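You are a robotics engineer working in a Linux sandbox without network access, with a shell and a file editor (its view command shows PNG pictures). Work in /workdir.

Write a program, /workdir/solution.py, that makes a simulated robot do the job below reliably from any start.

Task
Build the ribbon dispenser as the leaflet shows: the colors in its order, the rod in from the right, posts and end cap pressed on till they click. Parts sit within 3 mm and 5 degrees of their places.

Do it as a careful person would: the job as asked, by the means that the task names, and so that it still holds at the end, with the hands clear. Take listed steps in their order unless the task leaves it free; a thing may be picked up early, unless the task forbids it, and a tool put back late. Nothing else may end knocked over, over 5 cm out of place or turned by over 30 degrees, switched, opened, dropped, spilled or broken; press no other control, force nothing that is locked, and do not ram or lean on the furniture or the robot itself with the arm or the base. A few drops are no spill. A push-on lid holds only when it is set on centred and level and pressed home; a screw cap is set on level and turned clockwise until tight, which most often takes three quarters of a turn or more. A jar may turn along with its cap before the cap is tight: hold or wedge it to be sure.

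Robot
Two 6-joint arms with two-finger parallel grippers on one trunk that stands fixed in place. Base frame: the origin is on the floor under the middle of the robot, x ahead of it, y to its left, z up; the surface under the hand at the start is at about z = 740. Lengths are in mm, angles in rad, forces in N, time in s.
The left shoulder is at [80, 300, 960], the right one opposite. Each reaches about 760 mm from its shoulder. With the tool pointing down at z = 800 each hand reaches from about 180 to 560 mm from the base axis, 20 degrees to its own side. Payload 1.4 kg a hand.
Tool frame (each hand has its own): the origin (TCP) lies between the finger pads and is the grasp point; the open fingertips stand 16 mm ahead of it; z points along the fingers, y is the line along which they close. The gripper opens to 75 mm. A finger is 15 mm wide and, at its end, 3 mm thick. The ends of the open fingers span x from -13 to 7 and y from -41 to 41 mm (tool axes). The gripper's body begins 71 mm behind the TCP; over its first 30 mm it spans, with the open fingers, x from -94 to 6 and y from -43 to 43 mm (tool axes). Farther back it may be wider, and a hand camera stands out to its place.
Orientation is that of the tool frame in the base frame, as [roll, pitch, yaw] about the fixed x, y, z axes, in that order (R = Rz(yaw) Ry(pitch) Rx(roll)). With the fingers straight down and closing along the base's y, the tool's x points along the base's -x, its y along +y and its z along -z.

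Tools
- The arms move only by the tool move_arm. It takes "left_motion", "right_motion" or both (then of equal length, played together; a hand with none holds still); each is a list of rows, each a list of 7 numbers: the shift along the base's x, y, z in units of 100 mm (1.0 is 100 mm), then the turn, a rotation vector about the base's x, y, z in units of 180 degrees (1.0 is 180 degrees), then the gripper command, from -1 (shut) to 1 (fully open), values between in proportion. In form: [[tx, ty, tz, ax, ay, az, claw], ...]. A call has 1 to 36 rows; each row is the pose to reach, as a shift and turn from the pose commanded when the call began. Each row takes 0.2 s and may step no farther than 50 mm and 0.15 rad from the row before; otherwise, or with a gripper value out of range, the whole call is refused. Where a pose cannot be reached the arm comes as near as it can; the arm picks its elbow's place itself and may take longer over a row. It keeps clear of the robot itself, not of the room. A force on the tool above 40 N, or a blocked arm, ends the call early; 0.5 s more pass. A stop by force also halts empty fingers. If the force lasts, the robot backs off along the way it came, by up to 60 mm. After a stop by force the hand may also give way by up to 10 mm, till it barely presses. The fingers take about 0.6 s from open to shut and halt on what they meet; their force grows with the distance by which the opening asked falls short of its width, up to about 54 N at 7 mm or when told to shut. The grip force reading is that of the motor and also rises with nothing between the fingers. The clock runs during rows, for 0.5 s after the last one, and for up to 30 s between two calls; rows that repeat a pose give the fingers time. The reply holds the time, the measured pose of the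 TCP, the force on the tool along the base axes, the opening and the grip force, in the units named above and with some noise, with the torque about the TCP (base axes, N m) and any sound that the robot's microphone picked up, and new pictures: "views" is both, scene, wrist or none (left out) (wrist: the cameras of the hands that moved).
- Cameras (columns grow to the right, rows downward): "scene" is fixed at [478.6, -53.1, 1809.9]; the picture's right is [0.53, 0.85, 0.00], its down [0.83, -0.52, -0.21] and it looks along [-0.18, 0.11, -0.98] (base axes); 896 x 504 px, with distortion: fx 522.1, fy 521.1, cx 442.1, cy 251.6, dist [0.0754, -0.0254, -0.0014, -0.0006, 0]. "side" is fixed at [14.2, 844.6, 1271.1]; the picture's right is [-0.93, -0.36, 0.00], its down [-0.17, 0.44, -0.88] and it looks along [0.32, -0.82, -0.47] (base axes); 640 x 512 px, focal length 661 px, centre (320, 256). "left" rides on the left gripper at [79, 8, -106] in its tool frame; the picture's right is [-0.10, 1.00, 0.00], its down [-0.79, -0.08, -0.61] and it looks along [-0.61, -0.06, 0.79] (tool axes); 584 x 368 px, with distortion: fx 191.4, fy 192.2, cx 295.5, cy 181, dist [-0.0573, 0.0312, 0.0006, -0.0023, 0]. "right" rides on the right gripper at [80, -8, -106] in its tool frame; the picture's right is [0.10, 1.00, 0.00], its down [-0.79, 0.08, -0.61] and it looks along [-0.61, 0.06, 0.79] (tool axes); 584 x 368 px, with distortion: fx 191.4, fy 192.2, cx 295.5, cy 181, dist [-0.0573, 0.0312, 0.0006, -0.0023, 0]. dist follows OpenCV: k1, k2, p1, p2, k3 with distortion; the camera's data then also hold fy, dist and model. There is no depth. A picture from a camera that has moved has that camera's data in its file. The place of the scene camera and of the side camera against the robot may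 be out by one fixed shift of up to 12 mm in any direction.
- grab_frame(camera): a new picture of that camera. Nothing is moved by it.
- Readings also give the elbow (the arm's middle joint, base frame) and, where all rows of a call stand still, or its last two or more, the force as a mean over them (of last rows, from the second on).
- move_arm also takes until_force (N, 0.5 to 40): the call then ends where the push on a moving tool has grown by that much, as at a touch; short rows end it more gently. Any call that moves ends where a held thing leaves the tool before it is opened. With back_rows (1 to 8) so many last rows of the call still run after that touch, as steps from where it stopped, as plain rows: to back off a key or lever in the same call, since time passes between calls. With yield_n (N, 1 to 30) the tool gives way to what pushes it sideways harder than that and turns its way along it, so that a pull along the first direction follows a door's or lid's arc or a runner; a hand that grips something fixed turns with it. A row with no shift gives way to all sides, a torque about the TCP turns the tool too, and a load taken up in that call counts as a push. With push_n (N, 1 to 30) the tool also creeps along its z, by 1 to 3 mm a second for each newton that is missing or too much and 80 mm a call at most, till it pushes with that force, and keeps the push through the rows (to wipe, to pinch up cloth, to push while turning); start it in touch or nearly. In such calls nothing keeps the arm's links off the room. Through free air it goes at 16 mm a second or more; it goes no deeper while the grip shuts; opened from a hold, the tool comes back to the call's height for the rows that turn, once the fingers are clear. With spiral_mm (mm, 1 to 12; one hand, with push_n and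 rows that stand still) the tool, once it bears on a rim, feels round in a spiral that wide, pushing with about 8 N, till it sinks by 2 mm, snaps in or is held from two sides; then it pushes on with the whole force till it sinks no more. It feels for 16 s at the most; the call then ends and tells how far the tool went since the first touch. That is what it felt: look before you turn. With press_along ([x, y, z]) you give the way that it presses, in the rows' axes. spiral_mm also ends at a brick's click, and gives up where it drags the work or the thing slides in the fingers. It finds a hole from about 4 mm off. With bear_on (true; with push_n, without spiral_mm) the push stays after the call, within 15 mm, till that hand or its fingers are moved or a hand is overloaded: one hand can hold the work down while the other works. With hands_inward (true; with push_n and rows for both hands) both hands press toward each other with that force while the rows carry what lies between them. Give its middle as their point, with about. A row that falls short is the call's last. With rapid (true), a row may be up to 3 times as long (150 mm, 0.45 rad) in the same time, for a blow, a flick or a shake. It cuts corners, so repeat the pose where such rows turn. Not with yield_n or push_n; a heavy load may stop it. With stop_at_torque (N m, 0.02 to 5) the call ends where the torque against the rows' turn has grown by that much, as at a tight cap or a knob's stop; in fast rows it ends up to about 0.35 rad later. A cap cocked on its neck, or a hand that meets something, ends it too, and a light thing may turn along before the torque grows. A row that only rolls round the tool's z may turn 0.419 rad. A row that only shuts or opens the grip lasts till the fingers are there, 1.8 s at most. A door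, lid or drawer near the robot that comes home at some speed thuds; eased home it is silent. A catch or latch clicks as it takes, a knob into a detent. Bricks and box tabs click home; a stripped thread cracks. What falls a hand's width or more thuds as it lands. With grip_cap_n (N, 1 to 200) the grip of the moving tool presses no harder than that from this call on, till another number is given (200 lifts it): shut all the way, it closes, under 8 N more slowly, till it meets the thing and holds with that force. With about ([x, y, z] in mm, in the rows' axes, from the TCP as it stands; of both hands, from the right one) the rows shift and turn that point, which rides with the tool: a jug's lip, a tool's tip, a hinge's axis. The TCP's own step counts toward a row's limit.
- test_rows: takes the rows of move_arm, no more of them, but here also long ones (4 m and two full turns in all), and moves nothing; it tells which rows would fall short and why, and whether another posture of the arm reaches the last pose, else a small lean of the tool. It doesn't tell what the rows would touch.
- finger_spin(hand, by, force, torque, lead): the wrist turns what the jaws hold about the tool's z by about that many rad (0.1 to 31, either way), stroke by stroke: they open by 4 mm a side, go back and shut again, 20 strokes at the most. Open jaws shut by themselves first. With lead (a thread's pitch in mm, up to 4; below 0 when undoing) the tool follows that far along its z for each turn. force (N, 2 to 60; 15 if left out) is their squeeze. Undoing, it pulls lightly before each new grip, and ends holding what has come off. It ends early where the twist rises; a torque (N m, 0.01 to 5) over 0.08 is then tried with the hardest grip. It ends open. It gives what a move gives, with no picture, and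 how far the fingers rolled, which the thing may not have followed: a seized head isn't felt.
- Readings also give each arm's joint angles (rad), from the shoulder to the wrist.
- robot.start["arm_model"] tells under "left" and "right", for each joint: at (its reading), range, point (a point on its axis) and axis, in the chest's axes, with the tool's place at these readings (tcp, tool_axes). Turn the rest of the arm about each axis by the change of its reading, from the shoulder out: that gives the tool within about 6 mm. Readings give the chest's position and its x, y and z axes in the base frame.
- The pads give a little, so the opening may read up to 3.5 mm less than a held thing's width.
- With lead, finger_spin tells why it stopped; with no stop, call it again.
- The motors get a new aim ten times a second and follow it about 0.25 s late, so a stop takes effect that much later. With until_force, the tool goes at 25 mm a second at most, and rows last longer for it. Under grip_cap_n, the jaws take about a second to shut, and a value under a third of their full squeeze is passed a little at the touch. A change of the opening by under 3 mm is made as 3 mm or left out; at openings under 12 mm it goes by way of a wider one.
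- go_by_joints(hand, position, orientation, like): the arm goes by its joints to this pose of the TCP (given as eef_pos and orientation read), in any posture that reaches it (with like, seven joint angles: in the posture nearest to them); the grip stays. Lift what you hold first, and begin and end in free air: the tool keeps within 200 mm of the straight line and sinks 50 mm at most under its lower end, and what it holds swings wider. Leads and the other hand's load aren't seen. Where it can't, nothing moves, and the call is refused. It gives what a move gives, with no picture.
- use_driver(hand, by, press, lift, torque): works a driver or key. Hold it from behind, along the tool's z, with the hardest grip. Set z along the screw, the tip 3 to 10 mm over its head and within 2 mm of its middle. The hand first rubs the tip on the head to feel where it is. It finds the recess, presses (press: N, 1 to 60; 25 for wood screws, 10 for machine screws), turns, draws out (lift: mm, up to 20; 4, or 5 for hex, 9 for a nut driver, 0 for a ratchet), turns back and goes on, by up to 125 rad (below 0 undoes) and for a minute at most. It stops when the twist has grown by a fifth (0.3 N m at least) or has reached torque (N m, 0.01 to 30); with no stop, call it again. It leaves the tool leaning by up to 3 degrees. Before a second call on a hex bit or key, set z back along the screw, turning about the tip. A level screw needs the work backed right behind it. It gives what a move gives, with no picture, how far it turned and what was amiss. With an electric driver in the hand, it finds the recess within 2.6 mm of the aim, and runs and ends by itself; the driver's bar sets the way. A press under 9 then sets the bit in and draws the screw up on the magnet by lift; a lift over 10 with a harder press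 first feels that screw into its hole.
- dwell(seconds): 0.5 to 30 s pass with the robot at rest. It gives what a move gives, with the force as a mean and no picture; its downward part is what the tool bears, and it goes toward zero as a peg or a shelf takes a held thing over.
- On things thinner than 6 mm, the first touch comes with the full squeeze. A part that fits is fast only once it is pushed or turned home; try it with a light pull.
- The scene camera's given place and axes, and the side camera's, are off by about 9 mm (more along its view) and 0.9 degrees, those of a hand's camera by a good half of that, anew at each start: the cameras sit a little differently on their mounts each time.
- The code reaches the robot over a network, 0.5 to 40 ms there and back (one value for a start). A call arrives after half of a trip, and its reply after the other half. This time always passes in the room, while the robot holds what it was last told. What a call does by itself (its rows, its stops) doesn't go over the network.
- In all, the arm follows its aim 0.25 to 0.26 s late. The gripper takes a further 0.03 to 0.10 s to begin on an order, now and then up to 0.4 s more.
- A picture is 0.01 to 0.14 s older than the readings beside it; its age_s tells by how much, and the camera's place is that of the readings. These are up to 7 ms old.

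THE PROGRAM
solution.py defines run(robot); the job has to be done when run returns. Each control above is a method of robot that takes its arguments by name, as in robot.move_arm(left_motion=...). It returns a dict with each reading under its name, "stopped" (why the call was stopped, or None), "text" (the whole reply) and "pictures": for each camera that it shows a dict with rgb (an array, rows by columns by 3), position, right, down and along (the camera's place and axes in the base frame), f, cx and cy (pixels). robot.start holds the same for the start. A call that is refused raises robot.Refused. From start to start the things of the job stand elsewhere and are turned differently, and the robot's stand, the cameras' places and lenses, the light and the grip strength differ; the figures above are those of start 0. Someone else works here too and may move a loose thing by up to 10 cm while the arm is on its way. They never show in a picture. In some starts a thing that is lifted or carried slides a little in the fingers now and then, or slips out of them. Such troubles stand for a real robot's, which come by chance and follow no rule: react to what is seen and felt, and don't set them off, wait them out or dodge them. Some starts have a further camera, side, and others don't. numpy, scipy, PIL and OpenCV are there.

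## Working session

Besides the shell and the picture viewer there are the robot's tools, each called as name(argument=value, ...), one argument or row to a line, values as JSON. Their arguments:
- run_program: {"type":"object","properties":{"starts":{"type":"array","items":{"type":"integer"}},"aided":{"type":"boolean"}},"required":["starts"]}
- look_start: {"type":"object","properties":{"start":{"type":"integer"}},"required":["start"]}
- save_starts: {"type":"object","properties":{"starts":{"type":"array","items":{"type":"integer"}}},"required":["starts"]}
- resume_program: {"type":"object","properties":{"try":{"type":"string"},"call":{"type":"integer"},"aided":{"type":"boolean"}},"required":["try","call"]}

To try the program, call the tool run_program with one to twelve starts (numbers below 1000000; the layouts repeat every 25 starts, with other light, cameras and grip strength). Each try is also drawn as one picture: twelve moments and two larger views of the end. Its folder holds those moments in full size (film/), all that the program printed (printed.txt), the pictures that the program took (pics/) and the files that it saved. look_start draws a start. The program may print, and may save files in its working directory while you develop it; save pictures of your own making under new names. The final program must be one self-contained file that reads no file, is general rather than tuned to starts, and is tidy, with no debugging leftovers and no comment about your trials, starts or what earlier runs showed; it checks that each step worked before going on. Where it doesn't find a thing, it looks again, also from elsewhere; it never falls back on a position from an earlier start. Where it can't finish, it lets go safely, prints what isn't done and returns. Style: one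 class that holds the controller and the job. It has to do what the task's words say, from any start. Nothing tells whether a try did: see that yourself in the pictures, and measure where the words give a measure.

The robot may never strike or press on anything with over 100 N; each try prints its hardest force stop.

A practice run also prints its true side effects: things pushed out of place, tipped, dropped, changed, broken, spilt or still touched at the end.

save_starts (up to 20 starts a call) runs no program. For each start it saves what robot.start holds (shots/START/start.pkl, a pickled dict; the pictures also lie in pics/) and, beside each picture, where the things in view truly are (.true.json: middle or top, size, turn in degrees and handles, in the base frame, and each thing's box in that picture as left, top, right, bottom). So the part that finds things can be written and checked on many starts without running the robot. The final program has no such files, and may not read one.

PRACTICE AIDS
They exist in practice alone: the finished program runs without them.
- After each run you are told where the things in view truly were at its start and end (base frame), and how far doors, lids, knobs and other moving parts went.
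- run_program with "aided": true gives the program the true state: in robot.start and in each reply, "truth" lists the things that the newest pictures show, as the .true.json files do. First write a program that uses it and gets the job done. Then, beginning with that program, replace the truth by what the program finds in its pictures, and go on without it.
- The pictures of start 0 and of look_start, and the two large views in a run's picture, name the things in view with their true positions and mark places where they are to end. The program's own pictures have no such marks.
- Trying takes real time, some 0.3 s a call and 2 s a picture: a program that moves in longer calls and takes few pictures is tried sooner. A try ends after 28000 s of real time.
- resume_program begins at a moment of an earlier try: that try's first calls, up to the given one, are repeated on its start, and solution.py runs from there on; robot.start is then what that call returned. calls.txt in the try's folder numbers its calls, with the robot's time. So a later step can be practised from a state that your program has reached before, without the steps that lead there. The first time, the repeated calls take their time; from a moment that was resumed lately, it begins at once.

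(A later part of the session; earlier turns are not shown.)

```bash
cd /workdir && cat src/c_wparts.py src/d_ground.py xlib.py off.py
```

```text
# ---------------------------------------------------------------- the parts

def turned(axis, degrees):
    return frame(R=rot(axis * degrees * DEG))


def grips(point, across, width, depths, angles=range(0, 360, 10), demerit=0.0, way=-EZ):
    """Ways to hold a part between pads that close along `across`: the tool's frame, the width held and a demerit.

    `point` lies that deep between the fingers, which come along `way` and turn about `across` by the angles.
    """
    down = frame(point, np.c_[np.cross(across, way), across, way])
    return [(down @ turned(EY, angle) @ frame((0, 0, -depth)), width, demerit + 0.25 * k)
            for k, depth in enumerate(depths) for angle in angles]


class Part(Body):
    """A loose thing: how it can lie, which turns leave it looking the same, and how it can be held.

    Let go at up to `rock` degrees from a stance, it falls into that stance. One that is `stray` has fallen and may lie anyhow.
    """

    def __init__(self, name, solids, stances=(np.eye(4),), axis=None, flips=(), holds=(), rock=0, glare=0.0):
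        super().__init__(name, solids)
        self.axis, self.glare, self.lost, self.sure, self.stray = axis, glare, True, False, False
        self.doubted, self.refuted = np.zeros(3), []
        self.level = len(stances) == 1 and axis is None
        points = np.concatenate([np.linspace(*edge, 2 + int(np.linalg.norm(edge[1] - edge[0]) / 8)) for s in solids for edge in s.ends])
        self.points = points[np.unique(np.round(points / 3), axis=0, return_index=True)[1]]
        self.stances = [self.grounded(M) for M in stances]
        self.flips = [np.eye(4)] + [turned(flip, 180) for flip in flips]
        spins = [np.eye(4)] if axis is None else [turned(axis, angle) for angle in range(0, 360, 10)]
        self.turns = np.array([flip @ spin for flip in self.flips for spin in spins])
        self.grips, self.widths, self.demerits = (np.array([hold[k] for hold in holds]) for k in range(3))
        if holds:
            apart = np.arccos(np.clip(self.grips[:, :3, 2] @ self.grips[:, :3, 2].T, -1, 1)) / DEG
            alike = (self.demerits[:, None] == self.demerits) & (apart < rock + 1)
            self.askew = np.where(alike, 0.6 * (apart / 10) ** 2, np.inf)

    def grounded(self, M):
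        """A frame, shifted up or down until the part's lowest point is at height zero."""
        return shifted(M, -EZ * min(apply(M, solid.points)[:, 2].min() for solid in self.solids))

    def bearings(self, stance):
        """The turns about the vertical that make a difference to a stance."""
        up = stance[2, :3]
        if self.axis is not None and abs(up @ self.axis) > 0.99:
            return np.zeros(1)
        return np.arange(0, 180 if any(up @ flip[:3, :3] @ up > 0.99 for flip in self.flips[1:]) else 360, 30) * DEG

    def nearest(self, goal, M):
        """Of the frames in which the part looks as in `goal`, the one that is nearest to M."""
        options = [goal @ flip for flip in self.flips]
        if self.axis is not None:
            options = [frame(G[:3, 3], turn_onto(M[:3, :3] @ self.axis, G[:3, :3] @ self.axis) @ M[:3, :3]) for G in options]
        return max(options, key=lambda G: np.sum(G[:3, :3] * M[:3, :3]))

    def play(self, shift, turn, pivot=None):
        """The motions of so many mm and degrees in the frame `pivot`, or in the room's axes; a round part has no roll."""
        motions = adjoint(inv(self.pose) @ (frame(self.place) if pivot is None else pivot)) * sigma(shift, turn)
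        if self.axis is not None:
            motions[3:] -= np.outer(self.axis, self.axis @ motions[3:])
        return motions


UPRIGHT, SLANTS = np.eye(4), range(-60, 61, 10)


def base():
    """The base is held with a fingertip in each of two slots."""
    return Part("base", base_shape(), holds=[hold for x in BAY_X for across in (EX, -EX) for hold in
                                             grips((x, SLOT_Y, BASE_TOP - 3), across, 35, [12], range(-30, 41, 10))])


def divider():
    holds = grips((0, 0, 11), EX, 6, [10], SLANTS) + grips((0, 0, 6), EY, 70, [11, 13.5, 14.8], demerit=2)
    for side in (-1, 1):
        holds += grips((0, 0, 0), side * EZ, 62, [11, 13.5, 14.8], SLANTS, 2.1, EX)
        for offset in (-19, 19):
            holds += grips((0, offset, 0), side * EZ, 62, [13.5, 14.8], range(-45, 46, 15), 2.7, EX)
        holds += grips((0, 0, -18), EY, 70, [13.5, 14.8], range(-45, 46, 15), 2.8, side * EX)
    for way in (EY, -EY, EZ, -EZ):
        holds += grips(way * (10 - np.array(DIVIDER_HALF)), EX, 6, [10], SLANTS, 3, way)
    return Part("divider", divider_shape(), [UPRIGHT, turned(EY, 90)], None, [EZ], holds)


def spool(colour):
    return Part(colour + " spool", spool_shape(colour), [UPRIGHT, turned(EY, 90)], EX, [EZ],
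                grips((0, 0, 21), EX, 30, [10.5], SLANTS) + grips((0, 0, 0), EY, 56, [7, 11], demerit=2)
                + grips((0, 0, 26), EX, 30, [14], range(-30, 31, 10), 12), 10)


def rod():
    return Part("rod", rod_shape(), [turned(EY, -2.4)], EX, (), [hold for across in (EY, -EY) for hold in grips(
        (99, 0, 0), across, 22, [9, 11, 12.5], SLANTS) + grips((25, 0, 0), across, 6, [10, 12], SLANTS, 1)], glare=0.75)


def cap():
    return Part("end cap", cap_shape(), [UPRIGHT, turned(EY, 90), turned(EY, -90)], EX, (),
                grips((0, 0, 0), EY, 22, [8, 10, 11.5, 13]) + grips((0, 0, 0), EX, 22, [10], [0], 2) + grips((0, 0, 0), -EX, 22, [10], [0], 2),
                20, 0.5)


def post():
    holds = grips((0, 0, -5), EY, 16, [8, 10, 12])
    for side in (-1, 1):
        holds += grips((0, 0, -11), EY, 16, [11.5], range(-40, 41, 10), 1.2, side * EX) + grips((0, 0, 1), EY, 16, [11.5], range(-40, 41, 10), 1.3, side * EX)
        holds += grips((0, 0, 0), side * EZ, 30, [9, 11], [0], 2, EX)
    return Part("post", post_shape(), [UPRIGHT, turned(EY, 90)], EZ, (), holds, 20, 0.3)


def bar():
    holds = grips((0, 0, 0), EY, 18, [8, 11, 13], SLANTS) + grips((30, 0, 0), EY, 18, [11, 13], SLANTS, 1.5)
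    return Part("bar", bar_shape(), [UPRIGHT, turned(EX, 90)], None, [EX, EY, EZ], holds + grips((0, 0, 0), EZ, 9, [11], SLANTS, 2.1, EY))


class Seat:
    """Where a part belongs, in the base's axes, and by how many mm and degrees it can `rattle` there.

    It goes in along `way`, `lift` mm higher than it rests, and enters a hole at each of the `gates`, so many mm from home.
    It is let go `drop` mm from home, or pressed on if it `clicks`.
    """

    def __init__(self, name, parts, place, rattle, way, gates, lift=0.0, drop=0.0, clicks=False, arms=("left", "right")):
        self.name, self.parts, self.local, self.rattle, self.way, self.gates = name, parts, frame(place), rattle, way, gates
        self.lift, self.drop, self.clicks, self.arms = lift, drop, clicks, arms
        self.search, self.halt, self.probe = (0.75, 4, 9 if clicks else 7) if way[2] else (1.3, 7, 7 if clicks else 11)
        self.part, self.clicked, self.presses = None, False, 0

    def holds(self):
        return bool(self.part or self.clicked)

    def before(self, left, aside=0):
        """The part's frame on its way in, `left` mm from home."""
        return shifted(self.local, aside + self.lift * EZ - left * self.way)


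# ---------------------------------------------------------------- room for the hands

TIGHT, FAIR, WIDE = 0, 1, 2


@functools.cache
def hand_points(width, opening):
    """Points on all that a hand sweeps as it closes from `opening` to `width`, and which of them are fingertip."""
    profile, points = np.array(FINGER[::-1]), []
    for z in (15.5, 12, 8, 4, 0, -5, -11, -18, -25, -32, -39, -45, -56, -70):
        x0, x1, inner, outer = (np.interp(z, profile[:, 0], column) for column in profile.T[1:])
        pitch = 5 if z > -12 else 12
        points += [grid(spaced(x0, x1, pitch), side * spaced(width / 2 + inner, opening / 2 + outer, pitch + 2), [z]) for side in (-1, 1)]
    points += [grid(spaced(-94, 6, 14), spaced(-48, 48, 14), [-62]), grid((-94, 6), spaced(-48, 48, 14), (-80, -100)),
               grid((-76, -44, -12), (-32, 0, 32), (-130, -160, -190)), grid((77, 97), (-18, 0, 18), (-127, -107)),
               grid(spaced(0, 70, 12), (-8, 8), [-112])]
    points = np.concatenate(points)
    return points, points[:, 2] > -12


class Ground:
    """The height of everything as seen from above, on a grid of 1 mm, widened by several margins and, last, narrowed.

    A wall stands on the right, at y = `wall`. The tool frames in `shunned` have led to mishaps.
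    """

    CORNER, SIZE, WIDENED = np.array([-100, -850]), (1150, 1700), (0, 2, 6, 14)
    # Per kind of margin, for the rest of a hand and for its fingertips: the map to use and the height to keep above it.
    MAP = np.array([(2, 1), (3, 2), (3, 3)])
    ABOVE = np.array([(4.0, 1.0), (10.0, 2.0), (16.0, 16.0)])

    def __init__(self, bodies, wall, shunned):
        self.wall, self.shunned = wall, shunned
        height = np.full(self.SIZE, TABLE, np.float32)
        for P in sorted((apply(body.pose, solid.points) for body in bodies for solid in body.solids), key=lambda P: P[:, 2].max()):
            hull = cv2.convexHull(np.round(8 * (P[:, :2] - self.CORNER)[:, ::-1]).astype(np.int32))
            cv2.fillConvexPoly(height, hull, float(P[:, 2].max()), shift=3)
        self.maps = np.stack([cv2.dilate(height, np.ones((2 * r + 1,) * 2)) for r in self.WIDENED] + [cv2.erode(height, np.ones((5, 5)))])

    def under(self, frames, points, maps):
        """For points that ride on each of some frames: their heights, and the ground's."""
        P = apply_all(frames, points)
        i, j = (np.clip(P[..., k] - self.CORNER[k] + 0.5, 0, self.SIZE[k] - 1).astype(np.int32) for k in (0, 1))
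        return P[..., 2], self.maps[maps, i, j]

    def clearance(self, frames, points, tips, margin):
        """How far each frame could sink with that margin kept."""
        own, ground = self.under(frames, points, self.MAP[margin, tips.astype(int)])
        return (own - ground - self.ABOVE[margin, tips.astype(int)]).min(1)

    def costs(self, arm, frames, width, opening, push=None, steep=1.5):
        """How awkward it is to come down to each of the tool frames, and to push that way; infinite where it cannot be done."""
        cost = np.full(len(frames), np.inf)
        clear = np.minimum(frames[:, 1, 3] + 40, frames[:, 1, 3] - frames[:, 1, :3] @ TOOL_FROM_WRIST) > self.wall + 160
        which = np.flatnonzero(clear & (frames[:, 2, 2] < -0.45) & (np.abs(frames[:, 2, 1]) < 0.55))
        room = np.minimum(arm.room(frames[which]), arm.room(shifted(frames[which], 45 * EZ)) + 0.03)
        which, room = which[room > 0.05], room[room > 0.05]
        if len(which):
            M, hand = frames[which], hand_points(width, opening)
            strain = steep * (np.arccos(np.minimum(-M[:, 2, 2], 1)) / (45 * DEG)) ** 2
            if push is not None:
                strain = (np.linalg.norm(np.cross(M[:, :3, :3] @ TOOL_FROM_WRIST, push), axis=1) / (45 if push[2] else 90)) ** 2
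            strain += sum(2 * np.exp(-np.sum(((M - bad) / (0.7, 0.7, 0.7, 30)) ** 2, (1, 2))) for bad in self.shunned)
            strain += 4 * np.maximum(0.5 + M[:, 2, :3] @ unit(-arm.camera.local[:3, 3]), 0)
            tight = self.clearance(M, *hand, TIGHT)
            squeeze = np.clip(-self.clearance(M, *hand, FAIR) / 4, 0, 1) + np.clip(1 - tight / 1.5, 0, 1)
            cost[which] = np.where(tight > 0, 0.12 / room + strain + 5 * M[:, 2, 1] ** 2 + squeeze, np.inf)
        return cost

    def holds(self, arm, part, poses, spare, push=None):
        """Per grip: the least cost of holding a part at all of the poses with `spare` mm of opening, and the turn that gives it."""
        cost = np.zeros((len(part.turns), len(part.grips)))
        for width in np.unique(part.widths):
            group = part.widths == width
            tools = (part.turns[:, None] @ part.grips[group]).reshape(-1, 4, 4)
            for pose in poses:
                cost[:, group] += self.costs(arm, pose @ tools, width, min(width + spare, 75), push).reshape(len(part.turns), -1) / len(poses)
        return cost.min(0), cost.argmin(0)

    def landing(self, part, way):
        """The frame in which a part, about as it is, first touches the ground as it comes along a direction."""
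        M = part.pose
        for stance in part.stances:
            up = M[:3, :3].T @ EZ
            ups = part.turns[:, :3, :3] @ stance[2, :3]
            if part.axis is not None:
                ups = np.array([(u @ part.axis) * part.axis + np.linalg.norm(np.cross(u, part.axis)) * unit(up - (up @ part.axis) * part.axis)
                                for u in ups])
            if np.max(ups @ up) > np.cos(9 * DEG):
                M = frame(M[:3, 3], turn_onto(M[:3, :3] @ ups[np.argmax(ups @ up)], EZ) @ M[:3, :3])
        frames = np.array([shifted(M, t * way) for t in np.arange(-25, 40, 0.25)])
        own, ground = self.under(frames, part.points, -1)
        return frames[np.argmax((own - ground).min(1) < 0.2)]

    def rests(self, part, frames):
        """Those of a part's frames at floor level in which it can be left on the table or a board, clear of other things; raised onto it."""
        low, high = (self.under(frames, part.points, k)[1] for k in (0, 3))
        level = (high.max(1) - low.min(1) < 1) & (low.min(1) < TABLE + BOARD_TOP + 2)
        return shifted(frames[level], low[level].max(1)[:, None] * EZ)

    def space(self, spots):
        """How far the spots are from anything that stands on the table."""
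        distance = cv2.distanceTransform((self.maps[0] < TABLE + 2).astype(np.uint8), cv2.DIST_L2, 5)
        return distance[tuple((spots - self.CORNER).astype(int).T)]


import pickle,time,traceback,os,glob,sys,builtins
np.set_printoptions(precision=1,suppress=True,linewidth=170)
LOG=open('log.txt','w')
def say(*a): print(*a,file=LOG,flush=True)
def d6(d): return np.r_[d[:3],d[3:]/DEG]
def overlay(pic,E,k=2):
    im=cv2.resize(pic.rgb[...,::-1].astype(np.uint8),None,fx=k,fy=k,interpolation=cv2.INTER_CUBIC)
    o,s=E.match(np.zeros(len(E.pixel)),1.0)
    for p,ss in zip(E.pixel,s):
        q=(p+.5)*k-.5
        cv2.circle(im,tuple(np.round(q*16).astype(int)),14,(0,255,0) if ss>.5 else (0,200,255) if ss>.15 else (0,0,255),-1,cv2.LINE_AA,4)
    return im
class Spy:
    def __init__(s,r): s.r=r;s.start=r.start;s.n=0;s.note(r.start.get('truth') or []);s.Refused=r.Refused
    def note(s,T):
        old=s.__dict__.setdefault('seen',{});s.latest={}
        for t in T:
            c=np.array(t['centre']);L=old.setdefault(t['name'],[])
            if not any(np.abs(c-p).max()<1.5 for p in L):
                if s.n>12 and 'divider' not in t['name']: say('        truth',t['name'],c.astype(int).tolist(),t.get('yaw'),t.get('tilt'))
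                L.append(c)
    def __getattr__(s,name):
        def call(**k):
            r=s.last=getattr(s.r,name)(**k);s.n+=1
            if r.get('truth'): s.note(r['truth'])
            odd=[l for l in r['text'].split('\n') if name!='grab_frame' and not l.startswith(('stops so far','left_','right_','time_s','chest','left joints','right joints','truth')) and l.strip()]
            if odd: say('   !',s.n,' | '.join(odd)[:300])
            return r
        return call
def nm(o):
    if isinstance(o,(Body,Seat)): return o.name
    if isinstance(o,np.ndarray) and o.shape==(4,4):
        return '<%d %d %d|yaw %d lean %d side %d>'%(*o[:3,3],np.arctan2(-o[0,1],o[1,1])/DEG,np.arctan2(-o[2,0],-o[2,2])/DEG,np.arcsin(np.clip(o[2,1],-1,1))/DEG)
    if isinstance(o,(float,np.floating)): return '%.1f'%o
    if isinstance(o,(tuple,list)): return '('+' '.join(map(nm,o[:6]))+')'
    if isinstance(o,np.ndarray) and o.size>6 or isinstance(o,(Picture,dict)): return '.'
    return str(o)
SC=[]
def spy_see(f):
    def g(self,picture,bodies,scene,*a,**k):
        r=f(self,picture,bodies,scene,*a,**k)
        if r[1]>=FEW_EDGES and 'limit' not in k: SC.append(f'{bodies[0].name[:4]}{r[0]*10:.0f}')
        return r
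    return g
Belief.see=spy_see(Belief.see)
def light(s):
    idx={id(b):i for i,b in enumerate(s.belief.bodies)}
    return dict(cov=s.belief.cov.astype(np.float64),bodies=[(b.name,b.state,idx.get(id(b.parent)),b.local,{k:(v.copy() if isinstance(v,np.ndarray) else v) for k,v in vars(b).items() if k in('lost','sure','stray','faults','slack','q','width','opening')}) for b in s.belief.bodies],
      held=[a.held and s.parts.index(a.held) for a in s.arms],parts=[idx[id(p)] for p in s.parts],order=s.order,edge=s.edge,wall=s.wall,seated=[t.part and s.parts.index(t.part) for t in s.seats])
class X(Builder):
    shots=0
    def shoot(s,camera):
        s.shots+=1;p=super().shoot(camera);r=s.robot.last;d=dict(r['pictures'][camera.name]);d['rgb']=cv2.imencode('.png',np.asarray(d['rgb']))[1];p.number=s.shots
        pickle.dump((light(s),camera.name,d,r.get('truth'),dict(s.robot.latest)),open(f'snap{s.shots:03d}.pkl','wb'));return p
    def dump(s,picture):
        sc=s.scene(picture);E=Edges(picture,[b for b in sc if b.state is not None and b not in s.arms and b is not s.leaflet]+[picture.hands[1]],sc)
        if not len(E.pixel): return
        E.search(3)
        cv2.imwrite(f'v{picture.number:03d}.jpg',overlay(picture,E))
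    def study(s,picture,focus=()):
        SC.clear();r=super().study(picture,focus);s.dump(picture)
        pickle.dump([s.parts.index(p) for p in focus],open(f'snap{picture.number:03d}.pkl','ab'))
        say(f'    v{s.shots} {picture.camera.name[0]} [{",".join(p.name[:4] for p in focus)}]',' '.join(SC),'MISSED '+r[0].name if r else '');return r
    def suppose(s,*a):
        r=super().suppose(*a);s.merits.append(round(r));return r
    merits=[]
    def find(s,pictures,part,*a):
        t=time.process_time();r=super().find(pictures,part,*a);[s.dump(p) for p in pictures]
        say(f'    v{s.shots} find{len(pictures)}',part.name,r,part.place,'z',part.pose[:3,2].round(2).tolist(),'x',part.pose[:3,0].round(2).tolist(),'%.1fs'%(time.process_time()-t),sorted(set(s.merits))[::-1][:3],[round(v) for v in a if v<1e4]);s.merits.clear();return r
    def offset(s,part,seat):
        r=super().offset(part,seat)
        if part.parent in s.arms and sys._getframe(1).f_code.co_name=='insert' and getattr(s,'lastoff',0)!=r[0]: s.lastoff=r[0];say('      off %.1f'%r[0],r[1],'F',np.array(s.reply[part.parent.name+'_contact_force']))
        return r
    def misfit(s,part,seat):
        if sys._getframe(1).f_code.co_name=='engaged': return super().misfit(part,seat)
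        H=s.base.pose@seat.local;G=part.nearest(H,part.pose);Rb=s.base.pose[:3,:3]
        say('    misfit',seat.name,Rb.T@(part.place-H[:3,3]),Rb.T@rotvec(part.pose[:3,:3]@G[:3,:3].T)/DEG,'doubt',d6(s.belief.doubt(part,s.base)))
        return super().misfit(part,seat)
    def grip(s,arm,o):
        super().grip(arm,o)
        if o==31: say('    centre',arm.width,arm.place,s.reply[arm.name+'_contact_force'])
        if o==0: say('    shut',arm.width,s.reply[arm.name+'_grip_force'])
    def play(s,aims,**k):
        super().play(aims,**k)
        if sys._getframe(1).f_code.co_name in('push','drag'): say('      ',[(a.name[0],a.place.round(1).tolist(),s.reply[a.name+'_contact_force'],s.reply[a.name+'_torque']) for a in aims])
    def attempt(s,step,*a,**k):
        r=s.robot;s.robot=None;pic=s.__dict__.pop('pic',None)
        pickle.dump((s.__dict__|{'reply':None},r.n),open(f'state{r.n:04d}.pkl','wb'));s.robot=r
        return super().attempt(step,*a,**k)
def traced(name):
    f=getattr(X,name)
    def g(s,*a,**k):
        t=time.process_time()
        if name not in('plan','misfit','site','vantage'): say(f'{s.robot.n} {s.reply["time_s"]:.0f}s {name}',*map(nm,a))
        try: r=f(s,*a,**k)
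        except Halt as e:
            if name=='build': say('FAILED',e)
            if name in('fit','place_base','recover','prepare','inspect','centre','push_rod_home'): say('HALT',e)
            raise
        if name in('plan','misfit','site','vantage'): say(f'  {name} ->',nm(r),'%.1fs'%(time.process_time()-t))
        return r
    setattr(X,name,g)
for n in 'calibrate put_aside pinpoint fit inspect centre push_rod_home place_base prepare take set_down insert press park plan site vantage'.split(): traced(n)
def refresh(x):
    for k,v in dict(shunned=[],credible=65.,confused=False).items(): x.__dict__.setdefault(k,v)
    for p in x.parts:
        f={'base':base,'divider':divider,'rod':rod,'end cap':cap,'post':post,'bar':bar,'spool board':lambda:Part('spool board',spool_board_shape()),'rod board':lambda:Part('rod board',rod_board_shape())}.get(p.name) or (lambda:spool(p.name.split()[0]))
        p.__dict__.update({k:v for k,v in vars(f()).items() if k not in('parent','local','state','lost','sure','stray','doubted','refuted') or k not in vars(p)})
    x.trunk.solids,x.leaflet.solids=trunk_shape(),leaflet_shape()
    for a in x.arms:
        n=Arm(a.name,a.side);a.__dict__.update({k:v for k,v in vars(n).items() if k not in vars(a) or k=='solids'})
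        for f,g in zip(a.fingers,n.fingers): f.solids=g.solids
def run(robot):
    import types
    m=types.ModuleType(__name__);m.__dict__.update(globals());sys.modules[__name__]=m
    if robot.start['time_s']>0:
        x=X.__new__(X);src=open('/workdir/resume.txt').read().strip();d,n=pickle.load(open(src,'rb'));x.__dict__.update(d);x.robot=Spy(robot);x.robot.n=n;x.reply=robot.start
        say('resumed',src)
        refresh(x)
        old=[s.part for s in x.seats];x.lay_out()
        for s,p in zip(x.seats,old): s.part=p
    else: x=X(Spy(robot))
    try:
        if robot.start['time_s']>0: X.build=X.assemble
        traced('build');x.run()
    except Exception: say('CRASH',traceback.format_exc()[-1500:]);print(traceback.format_exc()[-150:])
    [s.part and x.misfit(s.part,s) for s in x.seats];say('END',sum(bool(s.part) for s in x.seats),x.shots,'pictures, cpu',round(time.process_time()),'odd',[round(a.oddness()) for a in x.arms])
"""offline: load a state pickle with the current code"""
import sys,types,pickle,os,glob,time
code=''.join(open(f).read() for f in sorted(glob.glob('/workdir/src/*.py')))
m=types.ModuleType('<run_path>');exec(compile(code,'all.py','exec'),m.__dict__);sys.modules['<run_path>']=m
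open('/workdir/all.py','w').write(code)
globals().update({k:v for k,v in m.__dict__.items() if not k.startswith('__')})
np.set_printoptions(precision=2,suppress=True,linewidth=170)
def nm(o):
    return '<%d %d %d|yaw %d lean %d side %d>'%(*o[:3,3],np.arctan2(-o[0,1],o[1,1])/DEG,np.arctan2(-o[2,0],-o[2,2])/DEG,np.arcsin(np.clip(o[2,1],-1,1))/DEG)
_x=open('/workdir/xlib.py').read();exec(_x[_x.index('def refresh'):_x.index('def run(')])
def load(path):
    x=Builder.__new__(Builder);d,n=pickle.load(open(path,'rb'));x.__dict__.update(d)
    refresh(x)
    old=[s.part for s in x.seats];x.order and x.lay_out()
    for s,p in zip(x.seats,old): s.part=p
    return x
import json
def pic(path,camera=None,hands=()):
    d=json.load(open(path+'.json'));d['rgb']=cv2.imread(path+'.png')[...,::-1];return Picture(d,camera,hands)
def nominal_mount(run,arm):
    """camera pose in the read tool frame"""
    import glob
    d=pickle.load(open('/workdir/shots/%d/start.pkl'%int(run.split('start')[1]),'rb'))
    T=frame(d[arm.name+'_eef_pos'],Rotation.from_euler('xyz',d[arm.name+'_orientation']).as_matrix())
    return inv(T)@Picture(d['pictures'][arm.name]).pose
def pose_arm(x,run,arm,p):
    x.belief.moved(arm,joints(arm.side,p.pose@inv(nominal_mount(run,arm))))
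def d6(d): return np.r_[d[:3],d[3:]/DEG]
def overlay(x,pic,out,k=2,bodies=None):
    sc=x.scene(pic);E=Edges(pic,bodies or [b for b in sc if b.state is not None and b not in x.arms and b is not x.leaflet],sc);E.search(3)
    im=cv2.resize(pic.rgb[...,::-1].astype(np.uint8),None,fx=k,fy=k,interpolation=cv2.INTER_CUBIC)
    o,s=E.match(np.zeros(len(E.pixel)),1.0)
    for p,ss in zip(E.pixel,s):
        q=(p+.5)*k-.5
        cv2.circle(im,tuple(np.round(q*16).astype(int)),14,(0,255,0) if ss>.5 else (0,200,255) if ss>.15 else (0,0,255),-1,cv2.LINE_AA,4)
    cv2.imwrite(out,im)
class Fake:
    def __init__(s,n): s.start=pickle.load(open('/workdir/shots/%d/start.pkl'%n,'rb'))
def snap(run,n,x=None):
    """builder as it was just after picture n was taken; picture; focus; truth"""
    f=open(f'/workdir/runs/{run}/snap{n:03d}.pkl','rb');L,cam,d,truth,_=pickle.load(f)
    try: focus=pickle.load(f)
    except EOFError: focus=[]
    if x is None:
        r=Fake(int(run.split('start')[1])%25)
        if 'side' not in [b[0] for b in L['bodies']]: r.start['pictures'].pop('side',None)
        else: r.start['pictures'].setdefault('side',r.start['pictures']['scene'])
        x=Builder(r)
    B=x.belief
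    if len(L['bodies'])>len(B.bodies): B.put(x.leaflet,np.eye(4))
    B.cov=L['cov'].copy()
    for b,(name,state,par,local,v) in zip(B.bodies,L['bodies']):
        assert b.name==name,(b.name,name);b.parent=None if par is None else B.bodies[par];b.local=local;b.__dict__.update({k:(w.copy() if isinstance(w,np.ndarray) else w) for k,w in v.items()})
    for a,h in zip(x.arms,L['held']): a.held=None if h is None else x.parts[h];a.set_width(a.width)
    x.order,x.edge,x.wall=L['order'],L['edge'],L['wall']
    if L['seated']:
        x.lay_out()
        for s,k in zip(x.seats,L['seated']): s.part=None if k is None else x.parts[k]
    d=dict(d);d['rgb']=cv2.imdecode(d['rgb'],1);c=(x.cameras|{a.name:a.camera for a in x.arms})[cam]
    return x,Picture(d,c,x.hands),[x.parts[k] for k in focus],truth
```

```bash
cd /workdir && cat src/a_geo.py src/b_arm.py src/b_shapes.py
```

```text
import contextlib
import functools
import itertools

import cv2
import numpy as np
from scipy.linalg import block_diag
from scipy.spatial import ConvexHull
from scipy.spatial.transform import Rotation

DEG = np.pi / 180
EX, EY, EZ = np.eye(3)
TABLE = 740.0


# ---------------------------------------------------------------- rigid motions

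def unit(v):
    v = np.asarray(v, float)
    return v / np.maximum(np.linalg.norm(v, axis=-1, keepdims=True), 1e-12)


def rot(v):
    """The rotation matrix of a rotation vector."""
    return cv2.Rodrigues(np.asarray(v, float))[0]


def rotvec(R):
    return Rotation.from_matrix(R).as_rotvec()


def frame(p=(0, 0, 0), R=None):
    M = np.eye(4)
    M[:3, 3] = p
    if R is not None:
        M[:3, :3] = R
    return M


def flat(p, yaw):
    return frame(p, rot(EZ * yaw))


def inv(M):
    return frame(-M[:3, :3].T @ M[:3, 3], M[:3, :3].T)


def apply(M, P):
    return np.asarray(P, float) @ M[:3, :3].T + M[:3, 3]


def apply_all(frames, P):
    return P @ frames[:, :3, :3].transpose(0, 2, 1) + frames[:, None, :3, 3]


def nudge(d):
    """The motion of six numbers: a shift and a rotation vector."""
    return frame(d[:3], rot(d[3:]))


def gap(A, B):
    """The six numbers that lead from frame A to frame B, in A's axes."""
    D = inv(A) @ B
    return np.r_[D[:3, 3], rotvec(D[:3, :3])]


def adjoint(M):
    """Takes a small motion in the axes of frame M to the same motion about the origin."""
    A = np.zeros((6, 6))
    A[:3, :3] = A[3:, 3:] = M[:3, :3]
    A[:3, 3:] = np.cross(M[:3, 3], M[:3, :3].T).T
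    return A


def shifted(M, d):
    """One frame or an array of them, shifted by d."""
    M = M.copy()
    M[..., :3, 3] += d
    return M


def turn_onto(a, b):
    """The least rotation that takes direction a to direction b."""
    return rot(unit(np.cross(a, b)) * np.arctan2(np.linalg.norm(np.cross(a, b)), np.dot(a, b)))


def grid(*axes):
    """All combinations of the values along some axes, one to a row."""
    return np.array(list(itertools.product(*axes)), float)


def spaced(first, last, pitch):
    return np.linspace(first, last, int(np.ceil(abs(last - first) / pitch)) + 1)


def yaw_of(M):
    return np.arctan2(M[1, 0], M[0, 0])


def wrap(a):
    return (a + np.pi) % (2 * np.pi) - np.pi


def squared(R):
    u, _, v = np.linalg.svd(R)
    return u @ v


def sigma(shift, turn):
    """Standard deviations of a pose from millimetres and degrees."""
    return np.r_[np.broadcast_to(shift, 3), np.broadcast_to(turn, 3) * DEG].astype(float)


# ---------------------------------------------------------------- the arms

UPPER_ARM, FOREARM, WRIST = 264.0, (245.0, 60.0), 74.0
ELBOW_STRAIGHT = np.arctan2(FOREARM[1], FOREARM[0])
TOOL_FROM_WRIST = np.array([44.0, 0.0, 166.3])
TOOL_AHEAD = np.array([[0, 0, 1.0], [0, 1, 0], [-1, 0, 0]])
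TOOL_DOWN = np.diag([-1.0, 1, -1])
JOINT_LOW = np.array([-2.58, -1.535, 0.035, -1.535, -1.535, -2.059])
JOINT_HIGH = np.array([2.58, 2.059, 3.054, 1.535, 1.535, 2.059])
HAND_FIELD = np.array([1.4, 0.88])
JOINT_STIFFNESS = np.array([80.0, 80.0, 80.0, 10.0, 10.0, 10.0])


def chain(side, q):
    """The tool's frame, and each joint's point and axis. q is as `joints` gives it; side is 1 (left) or -1."""
    R, p = rot(EZ * q[0]), np.array([60.0, 300.0 * side, 960.0])
    points, axes = [p], [EZ]
    links = ((20, 0, 0), (0, 0, UPPER_ARM), (FOREARM[0], 0, FOREARM[1]), (WRIST, 0, 0), (0, 0, 0))
    for link, axis, angle in zip(links, (EY, EY, EY, EZ, EX), (q[1], q[2] - np.pi / 2, q[3], q[4], q[5])):
        p = p + R @ link
        points.append(p)
        axes.append(R @ axis)
        R = R @ rot(axis * angle)
    R = R @ TOOL_AHEAD
    return frame(p + R @ TOOL_FROM_WRIST, R), np.array(points), np.array(axes)


def joints(side, M):
    """Joint angles (elbow up) for one tool frame or an array of them."""
    w = M[..., :3, 3] - M[..., :3, :3] @ TOOL_FROM_WRIST - (60.0, 300.0 * side, 960.0)
    swing = np.arctan2(w[..., 1], w[..., 0])
    c, s = np.cos(swing)[..., None], np.sin(swing)[..., None]
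    x, y, z = np.moveaxis(M[..., :3, :3] @ TOOL_AHEAD.T, -2, 0)
    ahead, across = c * x + s * y, c * y - s * x
    pitch = np.arctan2(-z[..., 0], ahead[..., 0])
    bend, roll = np.arcsin(np.clip(across[..., 0], -1, 1)), np.arctan2(-across[..., 2], across[..., 1])
    out, up = np.hypot(w[..., 0], w[..., 1]) - 20 - WRIST * np.cos(pitch), w[..., 2] + WRIST * np.sin(pitch)
    span, fore = np.hypot(out, up), np.hypot(*FOREARM)
    fold = np.arccos(np.clip((span ** 2 - UPPER_ARM ** 2 - fore ** 2) / (2 * UPPER_ARM * fore), -1, 1))
    shoulder = np.arctan2(out, up) - np.arctan2(fore * np.sin(fold), UPPER_ARM + fore * np.cos(fold))
    elbow = fold + ELBOW_STRAIGHT
    return np.stack([swing, shoulder, elbow, pitch - shoulder - elbow + np.pi / 2, bend, roll], -1)


def gravity_torques(side, q):
    """The torque of the arm's own weight on each joint, in N m."""
    M, p, axes = chain(side, q)
    middles = np.array([(p[1] + p[2]) / 2, (p[2] + p[3]) / 2, p[3], apply(M, (-44, 0, -110))])
    masses = np.array([1.2, 1.0, 0.4, 1.0]) * (np.arange(6)[:, None] <= (1, 2, 2, 5))
    lever = np.einsum("jk,jkc->jc", masses, middles - p[:, None])
    return 0.00981 * (lever[:, 0] * axes[:, 1] - lever[:, 1] * axes[:, 0])


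def hand_axes(yaw, lean=0.0, toward=None):
    """Fingers down with the camera looking toward `yaw`, then leaning by `lean` toward the bearing `toward`."""
    toward = yaw if toward is None else toward
    return rot(lean * np.array([np.sin(toward), -np.cos(toward), 0])) @ rot(EZ * yaw) @ TOOL_DOWN


# ---------------------------------------------------------------- the look of things

# Per material: log brightness, log red/green and log blue/green against the table, and their spreads.
MATERIALS = {
    "table": (0.00, 0.00, 0.00, 0.15, 0.015),
    "felt": (-0.50, -0.20, -0.05, 0.15, 0.025),
    "wood": (-0.24, 0.19, -0.25, 0.15, 0.035),
    "holder": (-0.62, 0.16, -0.23, 0.30, 0.06),
    "slot": (-1.37, 0.27, -0.34, 0.30, 0.10),
    "white": (0.13, -0.01, 0.03, 0.13, 0.025),
    "card": (0.00, 0.01, -0.03, 0.15, 0.035),
    "pink": (-0.42, 0.49, 0.24, 0.18, 0.05),
    "green": (-0.41, -0.55, -0.24, 0.18, 0.08),
    "yellow": (-0.13, 0.18, -0.88, 0.15, 0.10),
    "purple": (-0.78, 0.27, 0.61, 0.18, 0.06),
    "walnut": (-1.05, 0.21, -0.14, 0.22, 0.06),
    "brass": (-0.47, 0.13, -0.68, 0.35, 0.22),
    "steel": (-0.45, -0.04, 0.04, 0.25, 0.04),
    "bore": (-1.30, 0.05, -0.05, 0.55, 0.20),
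    "hand": (-0.95, -0.01, 0.03, 0.25, 0.05),
    "unknown": (0.00, 0.00, 0.00, 99.0, 99.0),
}
MATERIAL = {name: i for i, name in enumerate(MATERIALS)}
TINT = np.array([m[:3] for m in MATERIALS.values()])
TINT_SPREAD = np.array([(m[3], m[4], m[4]) for m in MATERIALS.values()])
TO_TINT = np.array([[0, 1, 0], [1, -1, 0], [0, -1, 1]], float)


class Solid:
    """A convex piece of a thing; `trust` weighs its edges in a fit. A slim piece that mirrors the room has a `core` line and a `girth`."""

    def __init__(self, points, material, trust=1.0):
        self.core, self.girth = None, 0.0
        points = np.asarray(points, float)
        hull = ConvexHull(points)
        _, first, face = np.unique(np.round(hull.equations, 4) + 0.0, axis=0, return_index=True, return_inverse=True)
        face = face.ravel()
        self.normals, self.offsets = hull.equations[first, :3], -hull.equations[first, 3]
        edges = [(s[(k + 1) % 3], s[(k + 2) % 3], face[i], face[j])
                 for i, s in enumerate(hull.simplices) for k, j in enumerate(hull.neighbors[i])
                 if i < j and face[i] != face[j]]
        a, b, self.face_a, self.face_b = np.array(edges).T
        self.ends = np.stack([points[a], points[b]], 1)
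        self.sharp = np.sum(self.normals[self.face_a] * self.normals[self.face_b], 1) < 0.8
        self.points = points[hull.vertices]
        self.middle = (points.min(0) + points.max(0)) / 2
        self.radius = np.linalg.norm(points - self.middle, axis=1).max()
        self.material, self.trust = MATERIAL[material], trust


def box(x, y, z, material, trust=1.0):
    return Solid(list(itertools.product(x, y, z)), material, trust)


def about(middle, size):
    return middle - size / 2, middle + size / 2


def lathe(profile, material, at=(0, 0, 0), axis=2, trust=1.0, sides=24):
    """A turned piece from (place along the axis, radius) pairs."""
    a = (np.arange(sides) + 0.5) * 2 * np.pi / sides
    grow = 2 / (1 + np.cos(np.pi / sides))
    rings = np.concatenate([np.c_[grow * r * np.cos(a), grow * r * np.sin(a), np.full(sides, z)] for z, r in profile])
    return Solid(np.roll(rings, axis + 1, 1) + at, material, trust)


def prism(x, outline, material, trust=1.0):
    return Solid([(u, y, z) for u in x for y, z in outline], material, trust)


# The base: x runs to the dispenser's right, y to its back, z up from the table.
BASE_HALF, BASE_TOP = (108.0, 68.0), 26.0
SLOT_X, SLOT_Y, SLOT_FLOOR = 42.0 * np.arange(-2, 3), 20.0, 14.0
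BAY_X = (SLOT_X[1:] + SLOT_X[:-1]) / 2
PEG_X, PEG_Y, PEG_TOP = (-84.0, 84.0), -48.0, 36.0
REST_Z = 54.0
# Parts have their middle as origin. The axis of a divider, spool, rod or cap is its x, that of a post its z.
DIVIDER_HALF, DIVIDER_HOLE = (3.0, 35.0, 31.0), 10.5
SPOOL_R, SPOOL_HALF = 28.0, 15.0
ROD_HALF, ROD_R, HEAD_R, HEAD_FROM = 105.0, 3.0, 11.0, 89.0
CAP_HALF, CAP_R = 11.0, 11.0
POST_HALF, POST_R, POST_BEVEL, POST_SHOULDER = 15.0, 8.0, 3.8, 5.0
BAR_HALF = (98.0, 9.0, 4.5)
BOARD_HALF, BOARD_TOP, BENCH_HALF = (130.0, 110.0), 8.0, 700.0
RACK_X, RACK_Y = 46.0 * np.arange(-2, 3), -55.0
NEST_X, NEST_Y, NEST_Z = 64.0 * np.arange(-1.5, 2), 61.3, 36.0
ROD_REST, BAR_REST, CAP_REST = (0.0, 71.3, 24.0), (0.0, 5.3, 20.5), (75.0, -70.4, 19.0)
STUD_X, STUD_Y = (-80.0, -10.0), -70.0
# The leaflet: its printed areas (left, right, bottom, top, darkness), and each bay's spool in its two largest drawings.
SHEET_HALF, SHEET_HEIGHT, SHEET_LEAN = 210.0, 297.0, 60 * DEG
SHEET_PRINT = ((-200, 66, 276, 294, 0.4), (-198, -135, 172, 205, 0.6), (-112, -52, 168, 212, 0.25), (-35, 30, 170, 212, 0.35),
               (48, 108, 172, 210, 0.25), (142, 198, 162, 222, 0.35), (-197, -133, 35, 75, 0.25), (-114, -50, 35, 75, 0.35),
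               (-32, 68, 42, 98, 0.75), (87, 195, 29, 99, 0.8))
SHEET_SPOOLS = (((108, 74), (-6.5, 90.5)), ((130, 74), (11.5, 85.5)), ((151, 74), (28.5, 80.5)), ((172.5, 74), (45.5, 76)))
RIBBONS = ("green", "pink", "purple", "yellow")
# A finger from its tip back: the tool's z, the span in x, and its faces' distances from the pad's plane.
FINGER = ((15.5, -1.5, 4.3, 0, 2.6), (10, -6.5, 5.5, 0, 3.4), (-5, -20, 5.6, 0, 6.1), (-18, -31, 6.2, 0.6, 8.6),
          (-32, -44, 6.2, 1.2, 15), (-45, -60, 6.2, 1.3, 20.4), (-56, -100, 6.2, 1.3, 26), (-70, -100, 6.2, 1.3, 28))
HAND_BALLS = np.array([(x, side * y, z, r) for side in (-1, 1) for x, y, z, r in (
    (-5, 20, 0, 24), (-22, 28, -38, 30), (-72, 24, -76, 38), (-16, 24, -80, 38), (-44, 0, -130, 36), (-44, 0, -168, 44),
    (35, 4, -120, 18), (87, 8, -117, 22))], float)


def base_shape():
    solids = [box(about(0, 2 * BASE_HALF[0]), about(0, 2 * BASE_HALF[1]), (0, BASE_TOP), "wood")]
    solids += [box(about(x, 6.8), about(SLOT_Y, 71.0), (BASE_TOP - 1, BASE_TOP + 0.05), "slot") for x in SLOT_X]
    wedge = ((11, BASE_TOP), (23, BASE_TOP), (23, BASE_TOP + 8.5))
    solids += [prism(about(x, 35.0), [(SLOT_Y + s * y, z) for y, z in wedge], "wood", 0.0) for x in BAY_X for s in (-1, 1)]
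    solids += [lathe([(BASE_TOP, 2.8), (PEG_TOP - 1, 2.8), (PEG_TOP, 1.8)], "brass", (x, PEG_Y, 0), sides=12) for x in PEG_X]
    return solids


def divider_shape():
    t, w, h = DIVIDER_HALF
    corner = [(s * (w - 12 + 12 * np.cos(a)), h - 12 + 12 * np.sin(a)) for s in (-1, 1) for a in np.linspace(0, np.pi / 2, 5)]
    return [prism((-t, t), corner + [(-w, -h), (w, -h)], "white"),
            lathe([(-t - 0.05, 4.8), (t + 0.05, 4.8)], "bore", (0, 0, DIVIDER_HOLE), 0, 0.5, 12)]


def spool_shape(colour):
    w = SPOOL_HALF
    return [lathe([(-w + 1.6, SPOOL_R - 1.4), (w - 1.6, SPOOL_R - 1.4)], colour, axis=0, sides=36),
            lathe([(-w, SPOOL_R), (-w + 1.6, SPOOL_R)], "card", axis=0, sides=36),
            lathe([(w - 1.6, SPOOL_R), (w, SPOOL_R)], "card", axis=0, sides=36),
            lathe([(-w - 0.05, 7.2), (w + 0.05, 7.2)], "bore", axis=0)]


def rod_shape():
    shaft = lathe([(-ROD_HALF, 0.9), (-ROD_HALF + 6, ROD_R), (HEAD_FROM, ROD_R)], "steel", axis=0)
    shaft.core, shaft.girth = np.array([[(-ROD_HALF + 4, 0, 0), (HEAD_FROM - 3, 0, 0)]]), ROD_R
    return [shaft, lathe([(HEAD_FROM, HEAD_R), (ROD_HALF, HEAD_R)], "steel", axis=0)]


def cap_shape():
    return [lathe([(-CAP_HALF, 8.1), (-CAP_HALF + 3.8, CAP_R), (CAP_HALF, CAP_R)], "walnut", axis=0),
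            lathe([(0, 4.3), (CAP_HALF + 0.05, 4.3)], "bore", axis=0, trust=0.3)]


def post_shape():
    return [lathe([(-POST_HALF, POST_R), (POST_BEVEL, POST_R)], "brass"),
            lathe([(POST_BEVEL, 3.0), (POST_HALF - 4, 3.0), (POST_HALF, 1.2)], "brass", sides=12),
            lathe([(-POST_HALF - 0.05, 4.3), (0, 4.3)], "bore", trust=0.3, sides=12)]


def bar_shape():
    x, y, z = BAR_HALF
    return [box((-x, x), (-y, y), (-z, z), "walnut")] + [
        lathe([(-z - 0.05, 3.5), (z + 0.05, 3.5)], "bore", (u, 0, 0), trust=0.5, sides=12) for u in PEG_X]


def plate():
    return box(about(0, 2 * BOARD_HALF[0]), about(0, 2 * BOARD_HALF[1]), (0, BOARD_TOP), "felt")


def spool_board_shape():
    solids = [plate()]
    solids += [box(about(x + s * 6.6, 6.0), about(RACK_Y, 70.0), (BOARD_TOP, 20), "holder", 0.5) for x in RACK_X for s in (-1, 1)]
    solids += [box(about(x, 36.0), about(NEST_Y + s * 18.0, 9.0), (BOARD_TOP, 17), "holder", 0.0) for x in NEST_X for s in (-1, 1)]
    return solids


def rod_board_shape():
    solids = [plate()]
    solids += [box(about(x, 10.0), about(BAR_REST[1], 40.0), (BOARD_TOP, 16), "holder", 0.5) for x in (-60, 60)]
    for x in (-70, 50):
        solids.append(box(about(x, 10.0), about(ROD_REST[1], 40.0), (BOARD_TOP, 20), "holder", 0.5))
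        solids += [box(about(x, 10.0), about(ROD_REST[1] + s * 7.8, 8.8), (20, 25), "holder", 0.5) for s in (-1, 1)]
    solids += [box(about(CAP_REST[0], 30.0), about(STUD_Y + s * 12.0, 6.0), (BOARD_TOP, 13), "holder", 0.5) for s in (-1, 1)]
    solids += [lathe([(BOARD_TOP, 2.3), (16, 2.3)], "holder", (x, STUD_Y, 0), trust=0.5, sides=12) for x in STUD_X]
    return solids


def on_sheet(u, v):
    """The point of the leaning leaflet that lies u to the right of its middle and v up from its foot."""
    return np.stack(np.broadcast_arrays(u, v * np.cos(SHEET_LEAN), v * np.sin(SHEET_LEAN)), -1)


def leaflet_shape():
    marks = np.linspace(-3, SHEET_HEIGHT + 10, 13)
    return [Solid([on_sheet(u, v) + (0, y, 0) for u, v, y in grid((-SHEET_HALF - 5, SHEET_HALF + 5), band, (0, 5))], "unknown", 0.0)
            for band in zip(marks, marks[1:])]


def trunk_shape():
    return [box((-100, 166), (-440, 440), (780, 860), "unknown", 0.0)] + [
        lathe([(860, 55.0), (1020, 55.0)], "unknown", (60, y, 0), trust=0.0, sides=12) for y in (-300, 300)]


def finger_shape(side):
    """A finger in the tool's axes, its pad at y = 0 and its back toward `side`."""
    return [Solid([(x, side * y, level[0]) for level in pair for x in level[1:3] for y in level[3:]], "hand", float(pair[1][0] > -50))
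            for pair in zip(FINGER, FINGER[1:])]


def palm_shape():
    return [box((-94, 6), (-48, 48), (-101, -60), "hand", 0.0),
            lathe([(-200, 32.0), (-101, 32.0)], "hand", (-44, 0, 0), trust=0.0, sides=12)]
```

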